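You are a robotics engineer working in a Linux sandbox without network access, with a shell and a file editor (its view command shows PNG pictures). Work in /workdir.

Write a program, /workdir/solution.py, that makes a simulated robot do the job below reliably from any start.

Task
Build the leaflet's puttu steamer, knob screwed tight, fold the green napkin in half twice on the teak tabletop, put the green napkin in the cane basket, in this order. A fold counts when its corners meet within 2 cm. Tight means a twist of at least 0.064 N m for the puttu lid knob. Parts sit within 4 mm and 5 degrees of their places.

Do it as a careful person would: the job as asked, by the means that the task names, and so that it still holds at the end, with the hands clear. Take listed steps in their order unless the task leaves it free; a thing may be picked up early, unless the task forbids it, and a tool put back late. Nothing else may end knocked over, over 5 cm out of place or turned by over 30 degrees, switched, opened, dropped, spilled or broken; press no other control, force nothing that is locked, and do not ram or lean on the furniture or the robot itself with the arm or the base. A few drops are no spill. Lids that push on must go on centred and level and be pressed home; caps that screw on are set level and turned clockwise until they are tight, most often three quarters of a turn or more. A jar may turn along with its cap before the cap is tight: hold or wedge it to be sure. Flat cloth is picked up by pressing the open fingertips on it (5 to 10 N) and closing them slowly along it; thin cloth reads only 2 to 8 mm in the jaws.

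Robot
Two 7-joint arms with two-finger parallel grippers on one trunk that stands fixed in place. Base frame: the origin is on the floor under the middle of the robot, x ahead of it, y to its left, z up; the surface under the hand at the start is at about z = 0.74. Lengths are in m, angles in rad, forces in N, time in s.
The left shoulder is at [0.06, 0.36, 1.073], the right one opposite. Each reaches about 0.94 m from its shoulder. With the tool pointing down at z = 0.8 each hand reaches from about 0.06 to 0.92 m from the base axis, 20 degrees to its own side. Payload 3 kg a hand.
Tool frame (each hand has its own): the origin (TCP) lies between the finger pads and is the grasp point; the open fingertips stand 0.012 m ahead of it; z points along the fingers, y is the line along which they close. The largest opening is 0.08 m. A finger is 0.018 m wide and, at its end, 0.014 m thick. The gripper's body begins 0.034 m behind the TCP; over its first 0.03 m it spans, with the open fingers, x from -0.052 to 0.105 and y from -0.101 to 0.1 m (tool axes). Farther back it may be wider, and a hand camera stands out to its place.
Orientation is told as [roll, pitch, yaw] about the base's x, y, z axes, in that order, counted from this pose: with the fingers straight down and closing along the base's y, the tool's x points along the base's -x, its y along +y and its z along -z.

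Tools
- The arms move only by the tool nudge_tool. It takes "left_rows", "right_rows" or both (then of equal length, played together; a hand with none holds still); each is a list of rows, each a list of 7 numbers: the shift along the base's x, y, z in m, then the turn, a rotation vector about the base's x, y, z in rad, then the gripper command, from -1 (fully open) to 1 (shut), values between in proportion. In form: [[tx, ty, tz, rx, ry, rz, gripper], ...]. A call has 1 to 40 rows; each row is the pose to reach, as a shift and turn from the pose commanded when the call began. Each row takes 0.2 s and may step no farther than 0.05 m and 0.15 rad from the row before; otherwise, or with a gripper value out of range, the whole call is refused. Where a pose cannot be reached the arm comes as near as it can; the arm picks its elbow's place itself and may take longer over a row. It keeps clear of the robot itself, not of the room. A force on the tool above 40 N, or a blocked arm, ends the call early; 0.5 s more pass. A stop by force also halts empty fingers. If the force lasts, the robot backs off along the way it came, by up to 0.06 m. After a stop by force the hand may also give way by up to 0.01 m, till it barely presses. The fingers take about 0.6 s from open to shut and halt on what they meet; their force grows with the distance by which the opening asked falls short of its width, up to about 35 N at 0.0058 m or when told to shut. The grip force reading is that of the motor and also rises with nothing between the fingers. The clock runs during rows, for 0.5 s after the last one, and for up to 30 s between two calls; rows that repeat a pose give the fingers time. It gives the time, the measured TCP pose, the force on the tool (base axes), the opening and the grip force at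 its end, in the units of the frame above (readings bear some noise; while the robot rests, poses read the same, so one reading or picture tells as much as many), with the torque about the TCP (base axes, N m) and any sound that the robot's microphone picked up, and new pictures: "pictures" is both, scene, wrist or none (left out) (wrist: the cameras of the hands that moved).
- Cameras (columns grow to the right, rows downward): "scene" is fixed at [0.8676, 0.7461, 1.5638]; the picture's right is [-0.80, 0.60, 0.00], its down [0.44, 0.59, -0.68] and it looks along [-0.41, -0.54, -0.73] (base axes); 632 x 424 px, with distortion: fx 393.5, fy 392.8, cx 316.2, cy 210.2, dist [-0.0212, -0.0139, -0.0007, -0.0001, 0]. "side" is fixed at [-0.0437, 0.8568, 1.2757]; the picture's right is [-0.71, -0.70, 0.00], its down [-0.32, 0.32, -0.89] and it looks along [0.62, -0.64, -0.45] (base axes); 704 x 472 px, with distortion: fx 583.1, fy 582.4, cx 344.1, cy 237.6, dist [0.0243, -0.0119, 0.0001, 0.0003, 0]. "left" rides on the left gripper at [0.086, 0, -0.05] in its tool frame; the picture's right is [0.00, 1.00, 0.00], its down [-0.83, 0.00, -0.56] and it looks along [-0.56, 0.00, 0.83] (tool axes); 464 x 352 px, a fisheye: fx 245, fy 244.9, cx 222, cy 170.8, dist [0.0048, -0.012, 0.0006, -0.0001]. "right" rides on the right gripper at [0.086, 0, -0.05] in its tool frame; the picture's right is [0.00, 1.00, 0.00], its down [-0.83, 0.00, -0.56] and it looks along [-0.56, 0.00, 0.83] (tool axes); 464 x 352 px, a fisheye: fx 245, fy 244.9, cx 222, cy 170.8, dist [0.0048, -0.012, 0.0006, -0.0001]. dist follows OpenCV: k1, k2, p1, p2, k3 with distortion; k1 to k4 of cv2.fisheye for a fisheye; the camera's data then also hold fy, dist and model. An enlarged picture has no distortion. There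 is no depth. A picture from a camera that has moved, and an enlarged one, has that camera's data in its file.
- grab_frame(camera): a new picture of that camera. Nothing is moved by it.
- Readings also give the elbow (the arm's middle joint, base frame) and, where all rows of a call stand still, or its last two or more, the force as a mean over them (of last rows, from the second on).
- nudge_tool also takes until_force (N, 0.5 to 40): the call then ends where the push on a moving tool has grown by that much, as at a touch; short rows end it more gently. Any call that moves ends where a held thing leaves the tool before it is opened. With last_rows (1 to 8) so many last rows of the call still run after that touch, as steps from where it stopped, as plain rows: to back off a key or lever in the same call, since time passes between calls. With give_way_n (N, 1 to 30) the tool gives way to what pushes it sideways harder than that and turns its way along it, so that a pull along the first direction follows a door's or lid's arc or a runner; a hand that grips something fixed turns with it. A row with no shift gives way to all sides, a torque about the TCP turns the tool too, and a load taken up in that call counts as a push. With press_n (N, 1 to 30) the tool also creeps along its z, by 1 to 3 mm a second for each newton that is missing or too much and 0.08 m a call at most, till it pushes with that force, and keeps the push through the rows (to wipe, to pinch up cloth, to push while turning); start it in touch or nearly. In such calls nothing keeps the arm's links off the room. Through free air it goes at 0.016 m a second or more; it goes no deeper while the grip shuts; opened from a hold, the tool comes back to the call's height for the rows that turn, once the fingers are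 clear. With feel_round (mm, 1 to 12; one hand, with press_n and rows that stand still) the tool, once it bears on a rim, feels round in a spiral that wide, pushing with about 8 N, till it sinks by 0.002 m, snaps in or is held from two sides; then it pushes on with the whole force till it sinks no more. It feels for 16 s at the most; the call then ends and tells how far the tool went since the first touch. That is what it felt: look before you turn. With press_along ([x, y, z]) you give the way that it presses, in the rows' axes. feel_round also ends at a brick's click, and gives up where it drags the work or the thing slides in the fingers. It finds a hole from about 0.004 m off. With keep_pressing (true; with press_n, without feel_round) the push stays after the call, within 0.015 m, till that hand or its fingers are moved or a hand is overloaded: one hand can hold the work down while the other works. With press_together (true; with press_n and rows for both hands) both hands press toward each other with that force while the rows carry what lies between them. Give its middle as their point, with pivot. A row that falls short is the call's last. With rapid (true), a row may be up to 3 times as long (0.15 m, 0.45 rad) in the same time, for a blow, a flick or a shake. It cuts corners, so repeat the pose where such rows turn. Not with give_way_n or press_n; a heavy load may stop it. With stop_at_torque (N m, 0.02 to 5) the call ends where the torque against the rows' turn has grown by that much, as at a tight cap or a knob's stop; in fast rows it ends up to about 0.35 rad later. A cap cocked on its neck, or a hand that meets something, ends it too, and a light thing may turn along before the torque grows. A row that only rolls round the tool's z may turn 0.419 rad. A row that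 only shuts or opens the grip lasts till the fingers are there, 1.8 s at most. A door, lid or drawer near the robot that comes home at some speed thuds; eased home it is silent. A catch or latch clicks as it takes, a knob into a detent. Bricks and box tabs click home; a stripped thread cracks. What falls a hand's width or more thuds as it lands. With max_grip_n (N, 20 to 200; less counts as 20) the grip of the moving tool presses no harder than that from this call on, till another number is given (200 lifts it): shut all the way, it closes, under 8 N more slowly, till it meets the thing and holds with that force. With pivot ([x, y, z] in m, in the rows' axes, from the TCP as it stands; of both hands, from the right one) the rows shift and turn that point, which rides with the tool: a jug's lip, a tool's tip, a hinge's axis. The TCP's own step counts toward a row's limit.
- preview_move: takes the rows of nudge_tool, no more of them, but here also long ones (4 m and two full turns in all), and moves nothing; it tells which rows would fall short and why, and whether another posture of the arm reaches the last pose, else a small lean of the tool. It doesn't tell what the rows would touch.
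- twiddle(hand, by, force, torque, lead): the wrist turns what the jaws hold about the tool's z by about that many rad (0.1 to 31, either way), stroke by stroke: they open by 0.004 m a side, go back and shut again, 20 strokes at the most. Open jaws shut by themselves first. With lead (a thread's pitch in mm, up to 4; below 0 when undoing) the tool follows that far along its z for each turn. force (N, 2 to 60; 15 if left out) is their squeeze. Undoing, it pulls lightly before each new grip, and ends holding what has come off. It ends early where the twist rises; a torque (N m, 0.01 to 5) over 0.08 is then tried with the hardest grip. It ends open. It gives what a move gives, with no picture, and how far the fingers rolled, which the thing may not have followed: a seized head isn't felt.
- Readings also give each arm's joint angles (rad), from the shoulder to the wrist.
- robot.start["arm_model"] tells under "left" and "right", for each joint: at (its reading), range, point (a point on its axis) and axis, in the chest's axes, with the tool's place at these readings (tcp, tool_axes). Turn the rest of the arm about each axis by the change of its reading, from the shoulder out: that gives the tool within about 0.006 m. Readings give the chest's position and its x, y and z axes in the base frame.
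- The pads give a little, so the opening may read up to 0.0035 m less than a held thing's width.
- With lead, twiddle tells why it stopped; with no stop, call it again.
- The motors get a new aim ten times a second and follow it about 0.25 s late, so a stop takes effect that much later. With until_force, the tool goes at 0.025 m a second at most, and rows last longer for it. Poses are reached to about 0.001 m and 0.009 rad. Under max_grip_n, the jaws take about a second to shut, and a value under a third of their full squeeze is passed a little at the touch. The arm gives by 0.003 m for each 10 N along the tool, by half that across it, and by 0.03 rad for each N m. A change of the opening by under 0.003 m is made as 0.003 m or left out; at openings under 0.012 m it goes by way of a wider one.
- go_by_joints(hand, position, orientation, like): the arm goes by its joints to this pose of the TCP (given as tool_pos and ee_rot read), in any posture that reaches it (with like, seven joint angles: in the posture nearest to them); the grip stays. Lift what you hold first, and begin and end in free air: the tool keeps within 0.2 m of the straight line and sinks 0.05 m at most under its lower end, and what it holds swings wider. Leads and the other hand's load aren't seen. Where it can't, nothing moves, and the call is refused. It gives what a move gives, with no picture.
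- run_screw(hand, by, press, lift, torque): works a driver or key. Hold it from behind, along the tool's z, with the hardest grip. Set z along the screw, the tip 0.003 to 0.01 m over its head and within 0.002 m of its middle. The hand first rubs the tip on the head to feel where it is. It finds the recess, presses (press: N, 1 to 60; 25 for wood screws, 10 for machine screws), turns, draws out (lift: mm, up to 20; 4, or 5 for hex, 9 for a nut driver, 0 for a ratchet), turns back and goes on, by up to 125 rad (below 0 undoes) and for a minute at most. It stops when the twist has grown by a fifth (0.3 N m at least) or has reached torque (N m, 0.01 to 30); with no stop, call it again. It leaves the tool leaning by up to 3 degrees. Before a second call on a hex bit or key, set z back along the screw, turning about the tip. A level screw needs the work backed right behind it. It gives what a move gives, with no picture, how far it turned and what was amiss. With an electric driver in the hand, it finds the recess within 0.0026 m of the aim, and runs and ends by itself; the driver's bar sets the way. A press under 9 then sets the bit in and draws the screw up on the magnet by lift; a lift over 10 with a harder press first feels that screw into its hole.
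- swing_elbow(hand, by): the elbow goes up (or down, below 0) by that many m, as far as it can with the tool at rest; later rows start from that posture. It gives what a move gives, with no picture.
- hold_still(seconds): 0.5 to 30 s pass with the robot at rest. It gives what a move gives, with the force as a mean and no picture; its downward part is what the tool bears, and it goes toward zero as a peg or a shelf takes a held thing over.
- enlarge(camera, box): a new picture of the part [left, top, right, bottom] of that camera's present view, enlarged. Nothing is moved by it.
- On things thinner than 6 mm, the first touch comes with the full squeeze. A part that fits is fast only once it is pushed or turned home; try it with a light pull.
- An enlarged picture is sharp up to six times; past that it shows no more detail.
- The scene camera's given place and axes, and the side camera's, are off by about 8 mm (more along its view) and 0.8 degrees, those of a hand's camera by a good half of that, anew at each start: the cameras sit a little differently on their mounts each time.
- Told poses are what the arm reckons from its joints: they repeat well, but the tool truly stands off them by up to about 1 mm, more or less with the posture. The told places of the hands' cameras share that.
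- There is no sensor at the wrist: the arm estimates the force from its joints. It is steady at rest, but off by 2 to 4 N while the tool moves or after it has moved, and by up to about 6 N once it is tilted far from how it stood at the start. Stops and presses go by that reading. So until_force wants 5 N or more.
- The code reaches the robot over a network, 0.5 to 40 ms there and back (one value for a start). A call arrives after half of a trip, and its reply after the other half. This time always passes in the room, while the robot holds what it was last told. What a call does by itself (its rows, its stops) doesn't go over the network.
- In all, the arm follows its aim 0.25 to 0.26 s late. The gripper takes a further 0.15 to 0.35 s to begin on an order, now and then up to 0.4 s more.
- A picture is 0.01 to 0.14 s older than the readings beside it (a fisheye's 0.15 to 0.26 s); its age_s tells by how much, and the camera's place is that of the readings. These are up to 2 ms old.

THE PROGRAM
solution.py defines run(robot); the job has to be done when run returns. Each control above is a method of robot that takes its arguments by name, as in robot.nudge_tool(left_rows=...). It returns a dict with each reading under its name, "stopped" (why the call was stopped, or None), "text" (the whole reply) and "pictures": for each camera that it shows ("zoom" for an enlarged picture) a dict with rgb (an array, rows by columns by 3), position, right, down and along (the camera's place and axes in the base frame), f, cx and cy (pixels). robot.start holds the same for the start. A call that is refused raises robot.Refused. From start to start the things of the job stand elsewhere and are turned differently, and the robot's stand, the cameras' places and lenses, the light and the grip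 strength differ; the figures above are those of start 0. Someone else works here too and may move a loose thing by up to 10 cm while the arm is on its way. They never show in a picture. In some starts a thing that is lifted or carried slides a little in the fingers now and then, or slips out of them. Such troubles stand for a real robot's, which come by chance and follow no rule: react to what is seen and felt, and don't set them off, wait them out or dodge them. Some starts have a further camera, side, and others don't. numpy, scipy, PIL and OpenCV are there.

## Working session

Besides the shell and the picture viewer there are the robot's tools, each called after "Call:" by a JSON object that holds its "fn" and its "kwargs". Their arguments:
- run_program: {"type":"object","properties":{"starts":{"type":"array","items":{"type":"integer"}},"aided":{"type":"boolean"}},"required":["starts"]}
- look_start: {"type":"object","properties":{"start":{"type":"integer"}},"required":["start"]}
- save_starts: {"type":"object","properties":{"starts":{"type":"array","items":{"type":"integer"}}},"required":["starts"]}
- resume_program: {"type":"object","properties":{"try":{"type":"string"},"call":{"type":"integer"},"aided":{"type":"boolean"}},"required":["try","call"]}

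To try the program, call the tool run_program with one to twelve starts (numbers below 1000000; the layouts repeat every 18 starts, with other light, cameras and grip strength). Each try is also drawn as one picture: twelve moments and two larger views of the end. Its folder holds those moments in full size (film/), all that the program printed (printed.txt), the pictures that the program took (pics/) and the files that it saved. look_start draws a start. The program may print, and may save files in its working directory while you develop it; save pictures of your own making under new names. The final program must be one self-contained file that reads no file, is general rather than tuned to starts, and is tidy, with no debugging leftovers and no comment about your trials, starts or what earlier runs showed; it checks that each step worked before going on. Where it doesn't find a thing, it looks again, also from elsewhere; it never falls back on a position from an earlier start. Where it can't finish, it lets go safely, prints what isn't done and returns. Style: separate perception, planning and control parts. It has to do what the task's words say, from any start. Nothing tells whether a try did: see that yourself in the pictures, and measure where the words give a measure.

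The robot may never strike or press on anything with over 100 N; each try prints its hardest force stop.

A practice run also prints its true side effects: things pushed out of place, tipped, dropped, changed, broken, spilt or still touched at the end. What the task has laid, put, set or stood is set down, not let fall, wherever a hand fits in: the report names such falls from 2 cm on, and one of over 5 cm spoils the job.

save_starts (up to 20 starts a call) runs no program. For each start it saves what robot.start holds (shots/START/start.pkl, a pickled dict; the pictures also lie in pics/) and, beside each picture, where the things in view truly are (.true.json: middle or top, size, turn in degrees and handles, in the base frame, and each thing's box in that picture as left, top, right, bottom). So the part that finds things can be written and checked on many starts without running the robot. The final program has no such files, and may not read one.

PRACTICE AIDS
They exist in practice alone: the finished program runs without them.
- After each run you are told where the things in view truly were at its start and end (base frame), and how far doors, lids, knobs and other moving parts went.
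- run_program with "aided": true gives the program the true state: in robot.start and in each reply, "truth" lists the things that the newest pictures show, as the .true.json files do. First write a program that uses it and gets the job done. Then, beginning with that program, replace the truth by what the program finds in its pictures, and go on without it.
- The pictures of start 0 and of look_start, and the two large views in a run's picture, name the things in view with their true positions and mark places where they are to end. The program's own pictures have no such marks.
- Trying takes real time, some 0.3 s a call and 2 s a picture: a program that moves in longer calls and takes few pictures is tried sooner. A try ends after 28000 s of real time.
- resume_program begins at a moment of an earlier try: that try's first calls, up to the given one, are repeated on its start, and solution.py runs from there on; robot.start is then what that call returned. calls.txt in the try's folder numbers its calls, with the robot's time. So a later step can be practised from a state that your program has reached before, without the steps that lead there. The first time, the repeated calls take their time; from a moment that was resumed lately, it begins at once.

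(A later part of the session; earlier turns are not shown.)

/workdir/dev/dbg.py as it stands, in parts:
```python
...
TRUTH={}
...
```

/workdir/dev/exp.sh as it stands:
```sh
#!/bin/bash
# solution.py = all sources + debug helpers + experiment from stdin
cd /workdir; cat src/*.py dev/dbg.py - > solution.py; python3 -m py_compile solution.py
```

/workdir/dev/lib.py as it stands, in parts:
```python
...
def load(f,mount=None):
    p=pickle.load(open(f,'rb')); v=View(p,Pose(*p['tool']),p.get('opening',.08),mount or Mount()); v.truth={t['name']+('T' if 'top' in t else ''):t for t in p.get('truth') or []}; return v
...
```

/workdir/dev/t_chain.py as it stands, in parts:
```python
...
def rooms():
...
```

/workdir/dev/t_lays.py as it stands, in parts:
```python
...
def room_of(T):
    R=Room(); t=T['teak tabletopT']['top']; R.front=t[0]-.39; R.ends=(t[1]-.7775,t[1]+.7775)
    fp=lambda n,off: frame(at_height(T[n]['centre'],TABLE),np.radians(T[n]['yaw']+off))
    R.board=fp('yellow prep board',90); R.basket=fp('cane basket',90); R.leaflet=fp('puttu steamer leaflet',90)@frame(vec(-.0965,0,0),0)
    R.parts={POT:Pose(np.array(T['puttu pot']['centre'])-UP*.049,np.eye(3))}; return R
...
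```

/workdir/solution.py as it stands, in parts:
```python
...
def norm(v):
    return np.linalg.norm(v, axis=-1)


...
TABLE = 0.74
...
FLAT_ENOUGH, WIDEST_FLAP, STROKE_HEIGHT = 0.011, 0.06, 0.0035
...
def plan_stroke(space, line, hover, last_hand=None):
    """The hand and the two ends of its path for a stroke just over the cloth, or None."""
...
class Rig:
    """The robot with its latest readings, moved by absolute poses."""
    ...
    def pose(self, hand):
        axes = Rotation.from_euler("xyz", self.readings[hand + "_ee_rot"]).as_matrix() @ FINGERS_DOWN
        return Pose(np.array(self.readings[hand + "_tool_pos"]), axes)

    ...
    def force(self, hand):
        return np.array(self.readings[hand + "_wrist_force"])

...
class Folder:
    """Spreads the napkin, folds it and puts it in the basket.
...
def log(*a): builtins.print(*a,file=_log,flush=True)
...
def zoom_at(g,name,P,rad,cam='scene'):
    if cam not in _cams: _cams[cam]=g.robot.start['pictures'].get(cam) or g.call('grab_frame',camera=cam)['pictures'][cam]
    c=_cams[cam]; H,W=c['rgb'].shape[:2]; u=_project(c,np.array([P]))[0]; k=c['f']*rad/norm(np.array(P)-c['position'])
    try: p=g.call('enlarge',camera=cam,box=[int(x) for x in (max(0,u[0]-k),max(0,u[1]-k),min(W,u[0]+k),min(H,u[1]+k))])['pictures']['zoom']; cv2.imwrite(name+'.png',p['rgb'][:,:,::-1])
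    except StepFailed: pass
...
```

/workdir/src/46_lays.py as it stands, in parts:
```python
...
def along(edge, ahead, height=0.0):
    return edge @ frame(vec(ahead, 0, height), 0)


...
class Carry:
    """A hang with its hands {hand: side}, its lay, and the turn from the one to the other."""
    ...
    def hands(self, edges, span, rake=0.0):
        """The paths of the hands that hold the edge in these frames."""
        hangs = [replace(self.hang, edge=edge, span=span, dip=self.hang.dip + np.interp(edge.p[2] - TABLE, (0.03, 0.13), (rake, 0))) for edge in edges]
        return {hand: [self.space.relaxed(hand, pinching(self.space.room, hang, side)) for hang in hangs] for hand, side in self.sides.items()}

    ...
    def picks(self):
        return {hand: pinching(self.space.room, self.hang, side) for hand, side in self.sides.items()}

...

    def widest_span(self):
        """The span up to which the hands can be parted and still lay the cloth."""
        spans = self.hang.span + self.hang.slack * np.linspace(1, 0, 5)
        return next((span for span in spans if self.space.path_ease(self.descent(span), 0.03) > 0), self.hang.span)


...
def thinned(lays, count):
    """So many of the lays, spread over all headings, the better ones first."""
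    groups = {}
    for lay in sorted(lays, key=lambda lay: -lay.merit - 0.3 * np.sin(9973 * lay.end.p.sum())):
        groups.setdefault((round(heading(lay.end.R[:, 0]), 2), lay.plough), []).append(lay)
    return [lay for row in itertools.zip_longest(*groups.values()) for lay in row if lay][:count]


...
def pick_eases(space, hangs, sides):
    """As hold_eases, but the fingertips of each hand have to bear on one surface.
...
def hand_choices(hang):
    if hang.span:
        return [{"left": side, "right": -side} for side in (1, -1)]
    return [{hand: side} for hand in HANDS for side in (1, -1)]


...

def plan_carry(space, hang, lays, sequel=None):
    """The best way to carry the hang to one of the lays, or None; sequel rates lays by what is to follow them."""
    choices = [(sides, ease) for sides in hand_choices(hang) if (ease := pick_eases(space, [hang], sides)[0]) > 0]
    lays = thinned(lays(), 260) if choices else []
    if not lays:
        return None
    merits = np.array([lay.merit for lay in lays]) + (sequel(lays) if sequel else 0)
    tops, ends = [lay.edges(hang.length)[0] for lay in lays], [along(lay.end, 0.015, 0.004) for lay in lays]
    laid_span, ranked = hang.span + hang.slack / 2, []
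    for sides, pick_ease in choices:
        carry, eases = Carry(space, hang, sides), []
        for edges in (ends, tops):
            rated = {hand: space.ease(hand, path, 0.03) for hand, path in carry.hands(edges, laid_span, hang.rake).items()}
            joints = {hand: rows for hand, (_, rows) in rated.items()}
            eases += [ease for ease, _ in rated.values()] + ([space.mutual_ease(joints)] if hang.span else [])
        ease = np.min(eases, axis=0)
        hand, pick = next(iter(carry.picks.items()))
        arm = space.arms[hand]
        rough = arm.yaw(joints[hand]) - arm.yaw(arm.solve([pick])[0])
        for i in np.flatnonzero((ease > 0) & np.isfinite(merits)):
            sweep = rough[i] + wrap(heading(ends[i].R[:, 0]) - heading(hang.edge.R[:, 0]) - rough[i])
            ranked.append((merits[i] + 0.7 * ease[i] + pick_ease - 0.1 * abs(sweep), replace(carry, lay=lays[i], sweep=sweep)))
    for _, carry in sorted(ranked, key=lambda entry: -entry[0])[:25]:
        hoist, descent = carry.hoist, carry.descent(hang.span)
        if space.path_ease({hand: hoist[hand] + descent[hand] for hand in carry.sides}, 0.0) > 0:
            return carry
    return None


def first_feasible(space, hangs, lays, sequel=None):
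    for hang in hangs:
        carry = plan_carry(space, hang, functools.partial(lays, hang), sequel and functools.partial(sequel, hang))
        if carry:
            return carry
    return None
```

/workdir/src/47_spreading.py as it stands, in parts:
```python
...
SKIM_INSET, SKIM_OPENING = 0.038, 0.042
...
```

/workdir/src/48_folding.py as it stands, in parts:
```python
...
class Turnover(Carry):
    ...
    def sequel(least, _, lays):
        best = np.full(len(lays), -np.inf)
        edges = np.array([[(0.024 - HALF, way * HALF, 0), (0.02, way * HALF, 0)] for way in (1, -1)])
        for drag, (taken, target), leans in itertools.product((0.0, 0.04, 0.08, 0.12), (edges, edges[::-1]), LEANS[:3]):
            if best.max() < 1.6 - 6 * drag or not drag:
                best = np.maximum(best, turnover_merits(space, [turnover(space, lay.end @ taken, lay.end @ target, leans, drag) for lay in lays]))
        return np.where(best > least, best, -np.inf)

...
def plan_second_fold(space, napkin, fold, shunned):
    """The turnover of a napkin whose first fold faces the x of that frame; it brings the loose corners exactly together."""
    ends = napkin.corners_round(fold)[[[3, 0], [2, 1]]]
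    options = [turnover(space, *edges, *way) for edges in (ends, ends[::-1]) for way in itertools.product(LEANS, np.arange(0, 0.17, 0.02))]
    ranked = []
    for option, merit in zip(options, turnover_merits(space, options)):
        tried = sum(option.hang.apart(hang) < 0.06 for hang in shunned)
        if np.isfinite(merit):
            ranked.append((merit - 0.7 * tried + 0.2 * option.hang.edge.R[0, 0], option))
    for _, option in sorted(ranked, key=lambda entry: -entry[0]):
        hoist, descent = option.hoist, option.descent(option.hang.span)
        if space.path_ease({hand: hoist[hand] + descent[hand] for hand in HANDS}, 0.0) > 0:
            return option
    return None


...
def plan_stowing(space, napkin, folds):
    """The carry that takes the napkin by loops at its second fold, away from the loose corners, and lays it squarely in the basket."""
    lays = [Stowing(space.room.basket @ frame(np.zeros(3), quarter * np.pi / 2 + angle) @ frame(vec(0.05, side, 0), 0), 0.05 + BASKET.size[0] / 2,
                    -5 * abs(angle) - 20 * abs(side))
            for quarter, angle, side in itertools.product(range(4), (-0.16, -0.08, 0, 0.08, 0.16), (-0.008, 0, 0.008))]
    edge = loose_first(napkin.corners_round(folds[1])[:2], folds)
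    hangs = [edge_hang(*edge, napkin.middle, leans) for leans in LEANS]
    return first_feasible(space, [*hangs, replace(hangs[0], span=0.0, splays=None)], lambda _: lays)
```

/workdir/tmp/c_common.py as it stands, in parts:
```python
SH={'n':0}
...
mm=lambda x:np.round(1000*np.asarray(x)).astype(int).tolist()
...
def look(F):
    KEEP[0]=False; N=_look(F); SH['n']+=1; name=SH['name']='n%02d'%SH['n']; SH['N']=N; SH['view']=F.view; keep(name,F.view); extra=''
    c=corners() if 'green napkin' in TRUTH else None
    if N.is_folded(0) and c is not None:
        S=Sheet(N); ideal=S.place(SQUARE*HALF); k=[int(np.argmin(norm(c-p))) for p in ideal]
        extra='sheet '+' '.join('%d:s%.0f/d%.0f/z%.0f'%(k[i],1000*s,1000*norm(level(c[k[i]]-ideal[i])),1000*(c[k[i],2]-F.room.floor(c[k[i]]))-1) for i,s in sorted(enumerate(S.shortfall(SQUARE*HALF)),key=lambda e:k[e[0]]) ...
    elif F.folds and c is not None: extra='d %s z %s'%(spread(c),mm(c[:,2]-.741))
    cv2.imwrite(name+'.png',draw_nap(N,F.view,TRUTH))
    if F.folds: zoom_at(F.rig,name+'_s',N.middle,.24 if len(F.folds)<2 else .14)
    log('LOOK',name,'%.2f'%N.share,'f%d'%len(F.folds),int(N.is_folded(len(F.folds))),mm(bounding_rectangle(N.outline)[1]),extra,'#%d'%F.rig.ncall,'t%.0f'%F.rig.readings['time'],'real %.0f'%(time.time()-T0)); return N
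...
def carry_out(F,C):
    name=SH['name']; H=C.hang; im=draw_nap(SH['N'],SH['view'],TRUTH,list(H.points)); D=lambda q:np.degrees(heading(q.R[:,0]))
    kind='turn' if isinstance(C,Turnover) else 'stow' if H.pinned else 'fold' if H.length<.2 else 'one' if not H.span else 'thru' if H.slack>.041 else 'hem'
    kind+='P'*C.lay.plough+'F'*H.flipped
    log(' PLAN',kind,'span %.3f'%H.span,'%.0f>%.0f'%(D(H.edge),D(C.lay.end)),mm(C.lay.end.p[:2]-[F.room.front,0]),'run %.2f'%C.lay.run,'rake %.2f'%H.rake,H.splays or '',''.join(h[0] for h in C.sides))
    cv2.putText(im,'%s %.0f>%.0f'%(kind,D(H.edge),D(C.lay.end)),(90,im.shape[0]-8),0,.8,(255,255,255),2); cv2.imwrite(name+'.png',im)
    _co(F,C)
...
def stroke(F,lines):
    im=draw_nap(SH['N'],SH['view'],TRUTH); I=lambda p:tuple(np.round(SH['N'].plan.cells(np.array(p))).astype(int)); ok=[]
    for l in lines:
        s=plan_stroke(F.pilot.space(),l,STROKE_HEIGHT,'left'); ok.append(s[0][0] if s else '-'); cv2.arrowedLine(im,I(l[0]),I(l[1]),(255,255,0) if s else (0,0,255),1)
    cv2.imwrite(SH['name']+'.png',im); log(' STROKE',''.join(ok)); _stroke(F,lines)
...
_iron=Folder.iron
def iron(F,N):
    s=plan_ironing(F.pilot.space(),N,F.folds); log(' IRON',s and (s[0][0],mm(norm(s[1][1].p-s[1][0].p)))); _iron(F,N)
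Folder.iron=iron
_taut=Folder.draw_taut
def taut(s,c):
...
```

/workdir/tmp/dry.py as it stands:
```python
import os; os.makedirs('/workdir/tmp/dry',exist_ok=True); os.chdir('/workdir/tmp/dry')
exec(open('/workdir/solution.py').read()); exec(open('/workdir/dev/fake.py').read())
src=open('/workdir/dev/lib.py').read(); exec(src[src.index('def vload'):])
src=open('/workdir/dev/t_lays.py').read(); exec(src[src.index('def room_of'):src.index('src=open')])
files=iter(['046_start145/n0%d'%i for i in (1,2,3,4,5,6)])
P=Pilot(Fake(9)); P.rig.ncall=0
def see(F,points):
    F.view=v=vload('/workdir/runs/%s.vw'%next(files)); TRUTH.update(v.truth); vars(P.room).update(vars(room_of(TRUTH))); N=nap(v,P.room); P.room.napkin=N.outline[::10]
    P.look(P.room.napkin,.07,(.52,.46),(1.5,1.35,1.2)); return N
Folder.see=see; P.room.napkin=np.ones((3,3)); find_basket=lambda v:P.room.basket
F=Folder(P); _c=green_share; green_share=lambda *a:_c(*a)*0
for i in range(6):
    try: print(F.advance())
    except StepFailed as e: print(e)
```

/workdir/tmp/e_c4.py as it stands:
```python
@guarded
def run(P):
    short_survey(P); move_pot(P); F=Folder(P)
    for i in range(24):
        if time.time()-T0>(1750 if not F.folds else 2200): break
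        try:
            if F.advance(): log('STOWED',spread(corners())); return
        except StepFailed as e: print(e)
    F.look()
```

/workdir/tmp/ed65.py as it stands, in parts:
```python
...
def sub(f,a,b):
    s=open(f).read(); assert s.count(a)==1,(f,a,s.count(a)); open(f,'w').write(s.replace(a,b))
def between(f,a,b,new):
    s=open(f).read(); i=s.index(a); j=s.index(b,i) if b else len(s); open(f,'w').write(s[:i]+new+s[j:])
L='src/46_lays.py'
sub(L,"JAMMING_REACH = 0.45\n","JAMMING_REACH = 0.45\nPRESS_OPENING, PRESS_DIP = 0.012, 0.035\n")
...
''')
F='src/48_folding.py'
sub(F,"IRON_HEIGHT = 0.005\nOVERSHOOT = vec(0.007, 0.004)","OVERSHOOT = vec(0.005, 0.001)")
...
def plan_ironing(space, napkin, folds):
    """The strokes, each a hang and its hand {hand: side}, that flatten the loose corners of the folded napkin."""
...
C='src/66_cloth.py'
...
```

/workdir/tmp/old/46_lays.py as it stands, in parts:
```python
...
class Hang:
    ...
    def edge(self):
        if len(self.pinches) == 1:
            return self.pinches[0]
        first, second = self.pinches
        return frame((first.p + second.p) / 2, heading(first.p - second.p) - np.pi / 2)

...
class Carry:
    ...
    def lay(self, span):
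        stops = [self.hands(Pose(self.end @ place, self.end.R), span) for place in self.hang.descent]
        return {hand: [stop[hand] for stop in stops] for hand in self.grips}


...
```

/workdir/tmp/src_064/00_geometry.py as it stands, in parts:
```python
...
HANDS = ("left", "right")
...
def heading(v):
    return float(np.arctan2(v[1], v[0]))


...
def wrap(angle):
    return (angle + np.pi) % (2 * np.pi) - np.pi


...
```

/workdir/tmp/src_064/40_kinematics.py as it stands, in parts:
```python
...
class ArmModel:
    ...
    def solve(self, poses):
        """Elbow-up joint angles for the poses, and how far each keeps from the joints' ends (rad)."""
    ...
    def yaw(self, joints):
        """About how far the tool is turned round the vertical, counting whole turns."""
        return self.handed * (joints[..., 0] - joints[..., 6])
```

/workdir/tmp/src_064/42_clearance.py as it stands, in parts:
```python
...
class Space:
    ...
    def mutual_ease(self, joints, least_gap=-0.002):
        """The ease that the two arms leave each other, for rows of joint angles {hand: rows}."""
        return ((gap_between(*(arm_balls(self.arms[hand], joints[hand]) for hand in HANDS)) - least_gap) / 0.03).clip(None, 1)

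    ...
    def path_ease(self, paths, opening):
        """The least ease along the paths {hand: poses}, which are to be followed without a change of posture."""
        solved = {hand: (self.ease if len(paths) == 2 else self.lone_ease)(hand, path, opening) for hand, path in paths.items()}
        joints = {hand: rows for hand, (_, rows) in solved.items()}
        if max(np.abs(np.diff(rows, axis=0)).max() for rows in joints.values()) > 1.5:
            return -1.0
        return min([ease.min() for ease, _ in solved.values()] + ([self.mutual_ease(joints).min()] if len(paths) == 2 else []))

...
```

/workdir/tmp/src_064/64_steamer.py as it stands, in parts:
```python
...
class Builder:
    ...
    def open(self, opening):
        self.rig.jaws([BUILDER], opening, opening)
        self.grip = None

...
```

```bash
cd /workdir; python - <<'EOF'
exec(open('tmp/ed65.py').read().split("L='src")[0])
between('src/46_lays.py',"def plan_carry","def first_feasible",'''def lay_options(carry, lays):
    """For each of the lays that the hands can make, its number, the ease, and the carry completed with it."""
    space, hang, eases = carry.space, carry.hang, []
    for edges in ([along(lay.end, 0.015, 0.004) for lay in lays], [lay.edges(hang.length)[0] for lay in lays]):
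        rated = {hand: space.ease(hand, path, 0.03) for hand, path in carry.hands(edges, hang.span + hang.slack / 2, hang.rake).items()}
        joints = {hand: rows for hand, (_, rows) in rated.items()}
        eases += [ease for ease, _ in rated.values()] + ([space.mutual_ease(joints)] if hang.span else [])
    ease, (hand, pick) = np.min(eases, axis=0), next(iter(carry.picks.items()))
    arm = space.arms[hand]
    rough = arm.yaw(joints[hand]) - arm.yaw(arm.solve([pick])[0])
    sweeps = rough + wrap(np.array([heading(lay.end.R[:, 0]) for lay in lays]) - heading(hang.edge.R[:, 0]) - rough)
    return [(i, ease[i], replace(carry, lay=lays[i], sweep=sweeps[i])) for i in np.flatnonzero(ease > 0)]


def plan_carry(space, hang, lays, sequel=None):
    """The best way to carry the hang to one of the lays, or None; sequel rates lays by what is to follow them."""
    choices = [(sides, ease) for sides in hand_choices(hang) if (ease := pick_eases(space, [hang], sides)[0]) > 0]
    lays = thinned(lays(), 300 if not hang.span else 700) if choices else []
    options = [(i, 0.7 * ease + pick_ease - 0.1 * abs(carry.sweep) + carry.lay.merit, carry)
               for sides, pick_ease in choices if lays for i, ease, carry in lay_options(Carry(space, hang, sides), lays)]
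    if not options:
        return None
    _, merits, carries = zip(*sorted(options, key=lambda option: option[0])[:260])
    merits = np.array(merits) + (sequel([carry.lay for carry in carries]) if sequel else 0)
    for i in np.argsort(-merits)[:min(25, np.isfinite(merits).sum())]:
        if carries[i].is_free():
            return carries[i]
    return None


''')
sub('src/46_lays.py','''    def widest_span(self):''','''    def is_free(self):
        """Whether the hands can go the whole way."""
        hoist, descent = self.hoist, self.descent(self.hang.span)
        return self.space.path_ease({hand: hoist[hand] + descent[hand] for hand in self.sides}, 0.0) > 0

    def widest_span(self):''')
sub('src/46_lays.py',"300 if not hang.span else 700","700 if hang.span else 300")
sub('src/48_folding.py','''    for _, option in sorted(ranked, key=lambda entry: -entry[0]):
        hoist, descent = option.hoist, option.descent(option.hang.span)
        if space.path_ease({hand: hoist[hand] + descent[hand] for hand in HANDS}, 0.0) > 0:
            return option
    return None
''','''    return next((option for _, option in sorted(ranked, key=lambda entry: -entry[0]) if option.is_free()), None)
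''')
EOF
time python dev/t_chain4.py
```

```text
 0 0.295 hem 0>0(0.45,0.02)P m0.6 e0.3 fl | f1 -180>-112(0.25,-0.06) m-0.0 e0.9 8s  ill | f2 -22>-22(0.14,0.06) m0.0 e1.0 (0.15, 0.0) dr0.00  il | st -22>-16(0.24,-0.32) m-1.0 e1.0 (0.15, 0.0)  il
 1 0.345 hem 0>0(0.37,0.20)P m1.0 e0.2 fl | f1 -180>82(0.23,0.24) m-0.0 e0.9 4s  ill | f2 -8>-7(0.08,0.19) m0.0 e0.9 (0.0, 0.15) dr0.00  il | st -8>8(0.21,-0.15) m-0.6 e1.0 (0.0, 0.15)  il
 2 0.345 hem 0>-8(0.40,0.06)P m0.0 e0.5 fl | f1 173>90(0.22,0.20) m-0.0 e0.9 4s  ill | f2 0>0(0.08,0.14) m0.0 e0.8 (0.0, 0.15) dr0.00  il | st 0>-11(0.26,-0.25) m-0.2 e1.0 (0.0, 0.15)  il
 3 0.295 hem 0>0(0.46,0.07)P m1.0 e0.2 fl | f1 -180>-112(0.26,-0.02) m-0.0 e0.9 5s  ill | f2 -23>-23(0.16,0.09) m0.0 e1.0 (0.15, 0.0) dr0.00  il | st -22>6(0.28,-0.28) m0.0 e1.0 (0.15, 0.0)  il
 4 0.245 hem 0>-8(0.39,0.05)P m0.7 e0.2 fl | f1 173>-120(0.26,0.02) m-0.0 e0.9 5s  ill | f2 -30>-30(0.16,0.15) m0.0 e1.0 (0.0, 0.15) dr0.00  il | st -30>4(0.22,-0.26) m-1.0 e1.0 (0.15, 0.15)  il
 5 0.395 hem 0>-83(0.24,0.06) m-1.4 e0.8 fl | f1 98>98(0.21,0.26) m-0.0 e1.0 7s  ill | f2 -172>-172(0.30,0.21) m0.0 e0.0 (0.15, 0.0) dr0.06  il | st -172>163(0.21,-0.12) m0.0 e0.4 (0.0, 0.15)  ir
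 6 0.295 hem 0>0(0.37,0.04)P m-0.1 e0.3 fl | f1 -180>-112(0.25,-0.06) m-0.0 e0.9 6s  ill | f2 -22>-22(0.14,0.06) m0.0 e1.0 (0.15, 0.0) dr0.00  il | st -22>4(0.24,-0.29) m0.0 e0.8 (0.3, 0.0)  il
 7 0.345 hem 0>0(0.36,0.25)P m-0.4 e0.2 fl | f1 -180>98(0.22,0.31) m-0.0 e0.9 8s  ill | f2 -172>-172(0.32,0.26) m0.0 e0.0 (0.15, 0.0) dr0.06  il | st -172>-170(0.13,-0.09) m0.0 e0.3 (0.0, 0.15)  il
 8 0.345 hem 0>0(0.39,0.15)P m0.7 e0.3 fl | f1 -180>90(0.19,0.21) m-0.3 e0.9 3s  ill | f2 0>0(0.05,0.15) m0.0 e0.8 (0.0, 0.15) dr0.00  il | st 0>4(0.22,-0.17) m0.0 e0.9 (0.0, 0.15)  il
 9 0.345 hem 0>0(0.42,0.08)P m0.6 e0.4 fl | f1 -180>-105(0.21,-0.02) m-0.0 e0.9 4s  ill | f2 -15>-15(0.09,0.08) m0.0 e0.9 (0.15, 0.0) dr0.00  il | st -15>2(0.24,-0.24) m0.0 e0.8 (0.15, 0.0)  il
10 0.295 hem 0>-15(0.40,0.16)P m0.9 e0.2 fl | f1 165>82(0.23,0.25) m-0.0 e0.9 3s  ill | f2 -8>-8(0.08,0.20) m0.0 e1.0 (0.0, 0.15) dr0.00  il | st -8>-8(0.20,-0.14) m0.0 e0.8 (0.0, 0.15)  il
11 0.345 hem 0>7(0.37,0.25)P m-0.2 e0.3 fl | f1 -172>82(0.22,0.26) m-0.3 e0.9 2s  ill | f2 -7>-8(0.07,0.22) m0.0 e0.5 (0.0, 0.15) dr0.00  il | st -7>1(0.26,-0.13) m0.0 e1.0 (0.0, 0.15)  il
12 0.245 hem 0>0(0.37,0.05)P m1.0 e0.2 fl | f1 -180>-120(0.21,0.02) m-0.0 e0.6 6s  ill | f2 -30>-30(0.12,0.14) m0.0 e1.0 (0.0, 0.15) dr0.00  il | st -30>-5(0.24,-0.33) m-0.4 e1.0 (0.15, 0.15)  il
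13 0.295 hem 0>-15(0.40,0.06)P m0.4 e0.2 fl | f1 165>82(0.23,0.18) m-0.0 e0.9 4s  ill | f2 -8>-8(0.08,0.14) m0.0 e0.8 (0.0, 0.15) dr0.00  il | st -8>-13(0.22,-0.23) m0.0 e0.9 (0.15, 0.0)  il
14 0.345 hem 0>0(0.36,0.21)P m0.7 e0.2 fl | f1 -180>82(0.23,0.25) m-0.0 e0.9 3s  ill | f2 -7>-8(0.08,0.21) m0.0 e0.6 (0.0, 0.3) dr0.00  il | st -8>1(0.30,-0.15) m0.0 e1.0 (0.0, 0.15)  il
15 0.245 hem 0>0(0.42,0.20)P m-0.1 e0.2 fl | f1 -180>-105(0.21,0.09) m-0.0 e0.8 5s  ill | f2 -15>-15(0.09,0.19) m0.0 e1.0 (0.0, 0.15) dr0.00  il | st -15>-58(0.22,-0.20) m0.0 e0.6 (0.15, 0.0)  il
16 0.295 hem 0>0(0.37,0.08)P m1.0 e0.2 fl | f1 -180>-112(0.26,-0.03) m-0.0 e0.9 6s  ill | f2 -22>-22(0.16,0.08) m0.0 e1.0 (0.15, 0.0) dr0.00  il | st -22>3(0.26,-0.26) m0.0 e0.8 (0.15, 0.0)  il
17 0.245 hem 0>0(0.39,0.13)P m1.0 e0.2 fl | f1 -180>-120(0.32,-0.02) m-0.0 e0.5 6s  ill | f2 150>150(0.47,-0.03) m0.0 e0.8 (0.15, 0.0) dr0.00  il | st 150>-179(0.12,-0.22) m0.0 e0.8 (0.0, 0.15)  il
real	2m23.957s
user	4m35.100s
sys	0m1.052s
```

```bash
cd /workdir; python - <<'EOF'
exec(open('tmp/ed65.py').read().split("L='src")[0])
f='tmp/c_common.py'
sub(f,"plan_stroke(F.pilot.space(),l,STROKE_HEIGHT,'left')","plan_stroke(F.pilot.space(),l,'left')")
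sub(f,"""    s=plan_ironing(F.pilot.space(),N,F.folds); log(' IRON',s and (s[0][0],mm(norm(s[1][1].p-s[1][0].p)))); _iron(F,N)
Folder.iron=iron
""","""    log(' IRON'); _iron(F,N)
Folder.iron=iron
_bd=Rig.bear_down; BD=[]
def bd(g,unl,force,gap):
    n=g.ncall; _bd(g,unl,force,gap); BD[:]=[g.ncall-n,[round(1000*(g.pose(h).p[2]-TABLE)) for h in unl],[round(g.force(h)[2]-u) for h,u in unl.items()]]
Rig.bear_down=bd
_po=Folder.press_out
def po(F,H,sides):
    _po(F,H,sides); log('  press',''.join(h[0] for h in sides),*BD)
Folder.press_out=po
_skew=skew
def skew(N,f):
    r=_skew(N,f); log('  skew',mm(r)); return r
""")
sub(f,"    elif F.folds and c is not None: extra=","    elif (F.folds or SH.get('kind') in('fold','turn','stow')) and c is not None: extra=")
sub(f,"    if F.folds: zoom_at(F.rig,name+'_s',N.middle,.24 if len(F.folds)<2 else .14)","    if F.folds or SH.get('kind')=='fold': zoom_at(F.rig,name+'_s',N.middle,.24 if len(F.folds)<2 else .14)")
sub(f,"    kind+='P'*C.lay.plough+'F'*H.flipped","    SH['kind']=kind; kind+='P'*C.lay.plough+'F'*H.flipped+'S'*(H.opening==SKIM_OPENING)")
sub(f,"'run %.2f'%C.lay.run,'rake %.2f'%H.rake,","'run %.2f'%C.lay.run,")
EOF
cat tmp/cl_short.py tmp/c_common.py tmp/e_c4.py | dev/exp.sh; python dev/lint.py solution.py | grep UNDEF; timeout 400 python tmp/dry.py 2>&1 | cut -c1-200 | tail -40; ls runs/064_start198/ | head -50
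```

```text
UNDEFINED SAVED in restore 2939
False
False
False
False
False
False
calls.txt
film
film.png
log.txt
n01.png
n01.vw
n02.png
n02.vw
n03.png
n03.vw
n04.png
n04.vw
n05.png
n05.vw
n06.png
n06.vw
n07.png
n07.vw
n08.png
n08.vw
n09.png
n09.vw
n10.png
n10.vw
n10_s.png
n11.png
n11.vw
n11_s.png
n12.png
n12.vw
n12_s.png
n13.png
n13.vw
n13_s.png
n14.png
n14.vw
n15.png
n15.vw
n16.png
n16.vw
n17.png
n17.vw
n18.png
n18.vw
n19.png
n19.vw
n20.png
n20.vw
n21.png
n21.vw
```

```bash
cd /workdir; cut -c1-170 tmp/dry/log.txt | tail -30; cp -r src tmp/src_065
```

```text
LOOK n06 0.24 f0 0 [187, 184]  #130 t198 real 69
 PLAN thruS span 0.130 98>180 [65, 196] run 0.41  lr
  #131 t=200.4 go_by_joints 
  #132 t=202.9 go_by_joints 
  #133 t=204.0 nudge_tool 
  #134 t=205.1 nudge_tool 
  #135 t=205.8 nudge_tool 
  #136 t=206.5 nudge_tool 
  #137 t=207.2 nudge_tool 
  #138 t=207.9 nudge_tool 
  #139 t=208.6 nudge_tool 
  #140 t=209.3 nudge_tool 
  #141 t=210.0 nudge_tool 
  #142 t=211.5 nudge_tool 
  pinch [0.002, 0.002] z [-12.4, -12.4] #142
  #143 t=218.8 nudge_tool 
  #144 t=226.7 nudge_tool 
  taut 0.130 -> 0.405
  #145 t=232.0 nudge_tool 
  #146 t=232.7 nudge_tool 
  #147 t=233.4 nudge_tool 
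  #148 t=234.1 nudge_tool 
  #149 t=234.8 nudge_tool 
  #150 t=235.5 nudge_tool 
  #151 t=236.2 nudge_tool 
  #152 t=236.9 nudge_tool 
  #153 t=238.6 nudge_tool 
  #154 t=239.7 nudge_tool 
  #155 t=240.8 nudge_tool 
PRINT False
```

```bash
cd /workdir; grep -h "LOOK\|PLAN" runs/064_start204/log.txt | cut -c1-120 | head -24; cat > tmp/dry2.py <<'EOF'
s=open('/workdir/tmp/dry.py').read()
import sys
s=s.replace("['046_start145/n0%d'%i for i in (1,2,3,4,5,6)]","['%s/n%02d'%(sys.argv[1],int(i)) for i in sys.argv[2:]]").replace("range(6)","range(4)").replace("F=Folder(P);","F=Folder(P); F.lay_count=6;")
s=s.replace("vars(P.room).update(vars(room_of(TRUTH)))","vars(P.room).update(vars(room_of(pickle.load(open('/workdir/tmp/rooms.pkl','rb'))[int(sys.argv[1].split('start')[1])%18])))")
exec(s)
EOF
```

```text
LOOK n01 0.23 f0 0 [247, 169]  #352 t567 real 1098
 PLAN thru span 0.164 -167>180 [143, 36] run 0.43 rake 0.00  lr
LOOK n02 0.24 f0 0 [246, 179]  #362 t587 real 1145
 PLAN thruP span 0.150 -4>7 [431, 58] run 0.48 rake 0.00  lr
LOOK n03 0.47 f0 0 [411, 230]  #384 t643 real 1512
 PLAN hem span 0.163 132>180 [143, 36] run 0.43 rake 0.00  lr
LOOK n04 0.61 f0 0 [347, 310]  #405 t693 real 1711
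 PLAN hemF span 0.218 -156>172 [129, 78] run 0.43 rake -0.25  lr
LOOK n05 0.91 f0 1 [356, 352] sheet 0:s5/d10/z14 1:s13/d9/z0 2:s14/d12/z0 3:s6/d13/z11 hems [12, 6, 4, 3] #424 t755 real
LOOK n06 0.91 f0 1 [355, 353] sheet 0:s8/d13/z14 1:s5/d4/z0 2:s5/d1/z0 3:s13/d21/z11 hems [2, 5, 14, 3] #442 t788 real 1
 PLAN fold span 0.315 85>82 [260, 95] run 0.27 rake 0.00  lr
LOOK n07 0.47 f1 1 [355, 181] d [2, 29, 333, 335, 349, 350] z [2, 0, 1, 26] #463 t848 real 2267
 PLAN turn span 0.140 -7>-11 [118, 53] run 0.00 rake 0.00 (0.15, 0.0) lr
LOOK n08 0.24 f2 1 [184, 182] d [16, 25, 30, 35, 37, 50] z [0, 20, 20, 21] #485 t880 real 2491
LOOK n09 0.24 f2 1 [187, 180] d [10, 12, 20, 31, 39, 43] z [-22, 7, 4, 2] #496 t898 real 2543
 PLAN stow span 0.000 69>94 [192, -236] run 0.29 rake 0.00  r
LOOK n10 0.25 f2 1 [186, 183] d [8, 10, 16, 28, 37, 38] z [5, 14, 13, 11] #517 t946 real 2804
LOOK n11 0.25 f2 1 [186, 182] d [7, 10, 15, 30, 38, 38] z [5, 12, 11, 9] #529 t968 real 2844
```

```bash
cd /workdir; timeout 400 python tmp/dry2.py 064_start204 6 7 7 8 9 10 11 2>&1 | cut -c1-200 | tail; grep -v "^  #" tmp/dry/log.txt | cut -c1-150 | tail -32
```

```text
False
False
False
False
LOOK n01 0.91 f0 1 [355, 353] sheet 0:s8/d13/z14 1:s5/d4/z0 2:s5/d1/z0 3:s13/d21/z11 hems [2, 5, 14, 3] #5 t6 real 0
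 STROKE lllll
PRINT False
LOOK n02 0.47 f0 0 [355, 181]  #34 t46 real 6
 PLAN hemFS span 0.267 83>-98 [200, -118] run 0.41  lr
  pinch [0.002, 0.002] z [-12.4, -12.4] #46
  taut 0.267 -> 0.293
  brush 0.032 open 0.024
PRINT False
LOOK n03 0.47 f0 0 [355, 181]  #58 t88 real 10
 PLAN hemF span 0.253 83>180 [52, 236] run 0.43  lr
  pinch [0.002, 0.002] z [-12.4, -12.4] #70
  taut 0.253 -> 0.278
  brush 0.059 open 0.040
PRINT False
LOOK n04 0.24 f0 0 [185, 182]  #81 t128 real 12
 PLAN thruS span 0.123 153>172 [81, 376] run 0.41  lr
  pinch [0.002, 0.002] z [-12.4, -12.4] #93
  taut 0.123 -> 0.405
PRINT False
```

```bash
cd /workdir; sed -i 's/F.lay_count=6;/F.lay_count=6; F.stroked_faults=0;/' tmp/dry2.py; timeout 400 python tmp/dry2.py 064_start204 6 7 7 8 9 10 11 2>&1 | cut -c1-200 | tail; grep -v "^  #" tmp/dry/log.txt | cut -c1-150 | tail -32
```

```text
False
False
False
True
LOOK n01 0.91 f0 1 [355, 353] sheet 0:s8/d13/z14 1:s5/d4/z0 2:s5/d1/z0 3:s13/d21/z11 hems [2, 5, 14, 3] #5 t6 real 0
 PLAN fold span 0.315 85>82 [245, 95] run 0.27  lr
  pinch [0.002, 0.002] z [-12.4, -12.4] #18
LOOK n02 0.47 f0 0 [355, 181] d [2, 29, 333, 335, 349, 350] z [2, 0, 1, 26] #37 t45 real 7
  skew 3
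 IRON
  press l 7 [10] [0]
  press l 7 [10] [0]
PRINT False
LOOK n03 0.47 f1 1 [355, 181] d [2, 29, 333, 335, 349, 350] z [2, 0, 1, 26] #69 t80 real 12
 PLAN turn span 0.140 -7>-11 [113, 56] run 0.00 (0.0, 0.15) lr
  pinch [0.002, 0.002] z [-12.4, -12.4] #82
  covered 0.05
  covered 0.00
  press lr 7 [10, 11] [0, 0]
  press lr 7 [10, 11] [0, 0]
LOOK n04 0.24 f2 1 [185, 182] d [16, 25, 30, 35, 37, 50] z [0, 20, 20, 21] #117 t132 real 14
 IRON
  press l 7 [10] [0]
PRINT False
LOOK n05 0.24 f2 1 [187, 180] d [10, 12, 20, 31, 39, 43] z [-22, 7, 4, 2] #135 t151 real 16
 PLAN stow span 0.141 -21>4 [237, -295] run 0.17 (0.3, 0.0) lr
  pinch [0.002, 0.002] z [-12.4, -12.4] #150
LOOK n06 0.25 f2 1 [186, 183] d [8, 10, 16, 28, 37, 38] z [5, 14, 13, 11] #160 t190 real 17
 IRON
  press l 7 [15] [0]
PRINT False
LOOK n07 0.25 f2 1 [186, 182] d [7, 10, 15, 30, 38, 38] z [5, 12, 11, 9] #178 t209 real 19
PRINT True
```

```bash
cd /workdir; sed -i 's/(1750 if not F.folds else 2200)/(1750 if not F.folds else 2250)/' tmp/e_c4.py; cat tmp/cl_short.py tmp/c_common.py tmp/e_c4.py | dev/exp.sh
rm -rf tmp/src_065; cp -r src tmp/src_065; cat dev/vc.sh
```

```text
#!/bin/bash
# dev/vc.sh RUN starts... : compact cloth log
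r=$1; shift
for s in "$@"; do echo "== $s"; awk '/^LOOK n01/{p=1} p' runs/${r}_start$s/log.txt | grep -vE "taut|^mount|changed by as much|^end" | sed -E 's/ real [0-9]*//; s/nudge_tool//; s/ t=[0-9.]*//; s/ #[0-9]+ t[0-9]+$//; s/ run [0-9.]+//; s/ rake 0.00//; s/span //; s/  lr$//; s/stopped in row [0-9]+ \((.)[a-z]* hand\): the force on the tool passed its limit.*/40N\1/; s/(.)[a-z]* hand out of reach.*: the arm ([a-z ]*).*/OOR\1 \2/; s/, /,/g; s/LOOK //; s/sheet //; s/PLAN //; s/ open 0.040//; s/covered /cv/; s/PRINT /!/; s/pinch \[(.*)\] z.*/w\1/; s/0\.00([0-9])/\1./g' | awk '{ if ($1 ~ /^n[0-9][0-9]$/) printf "\n%s", $0; else {$1=$1; printf " | %s", $0}}' | cut -c1-230; echo; done
```

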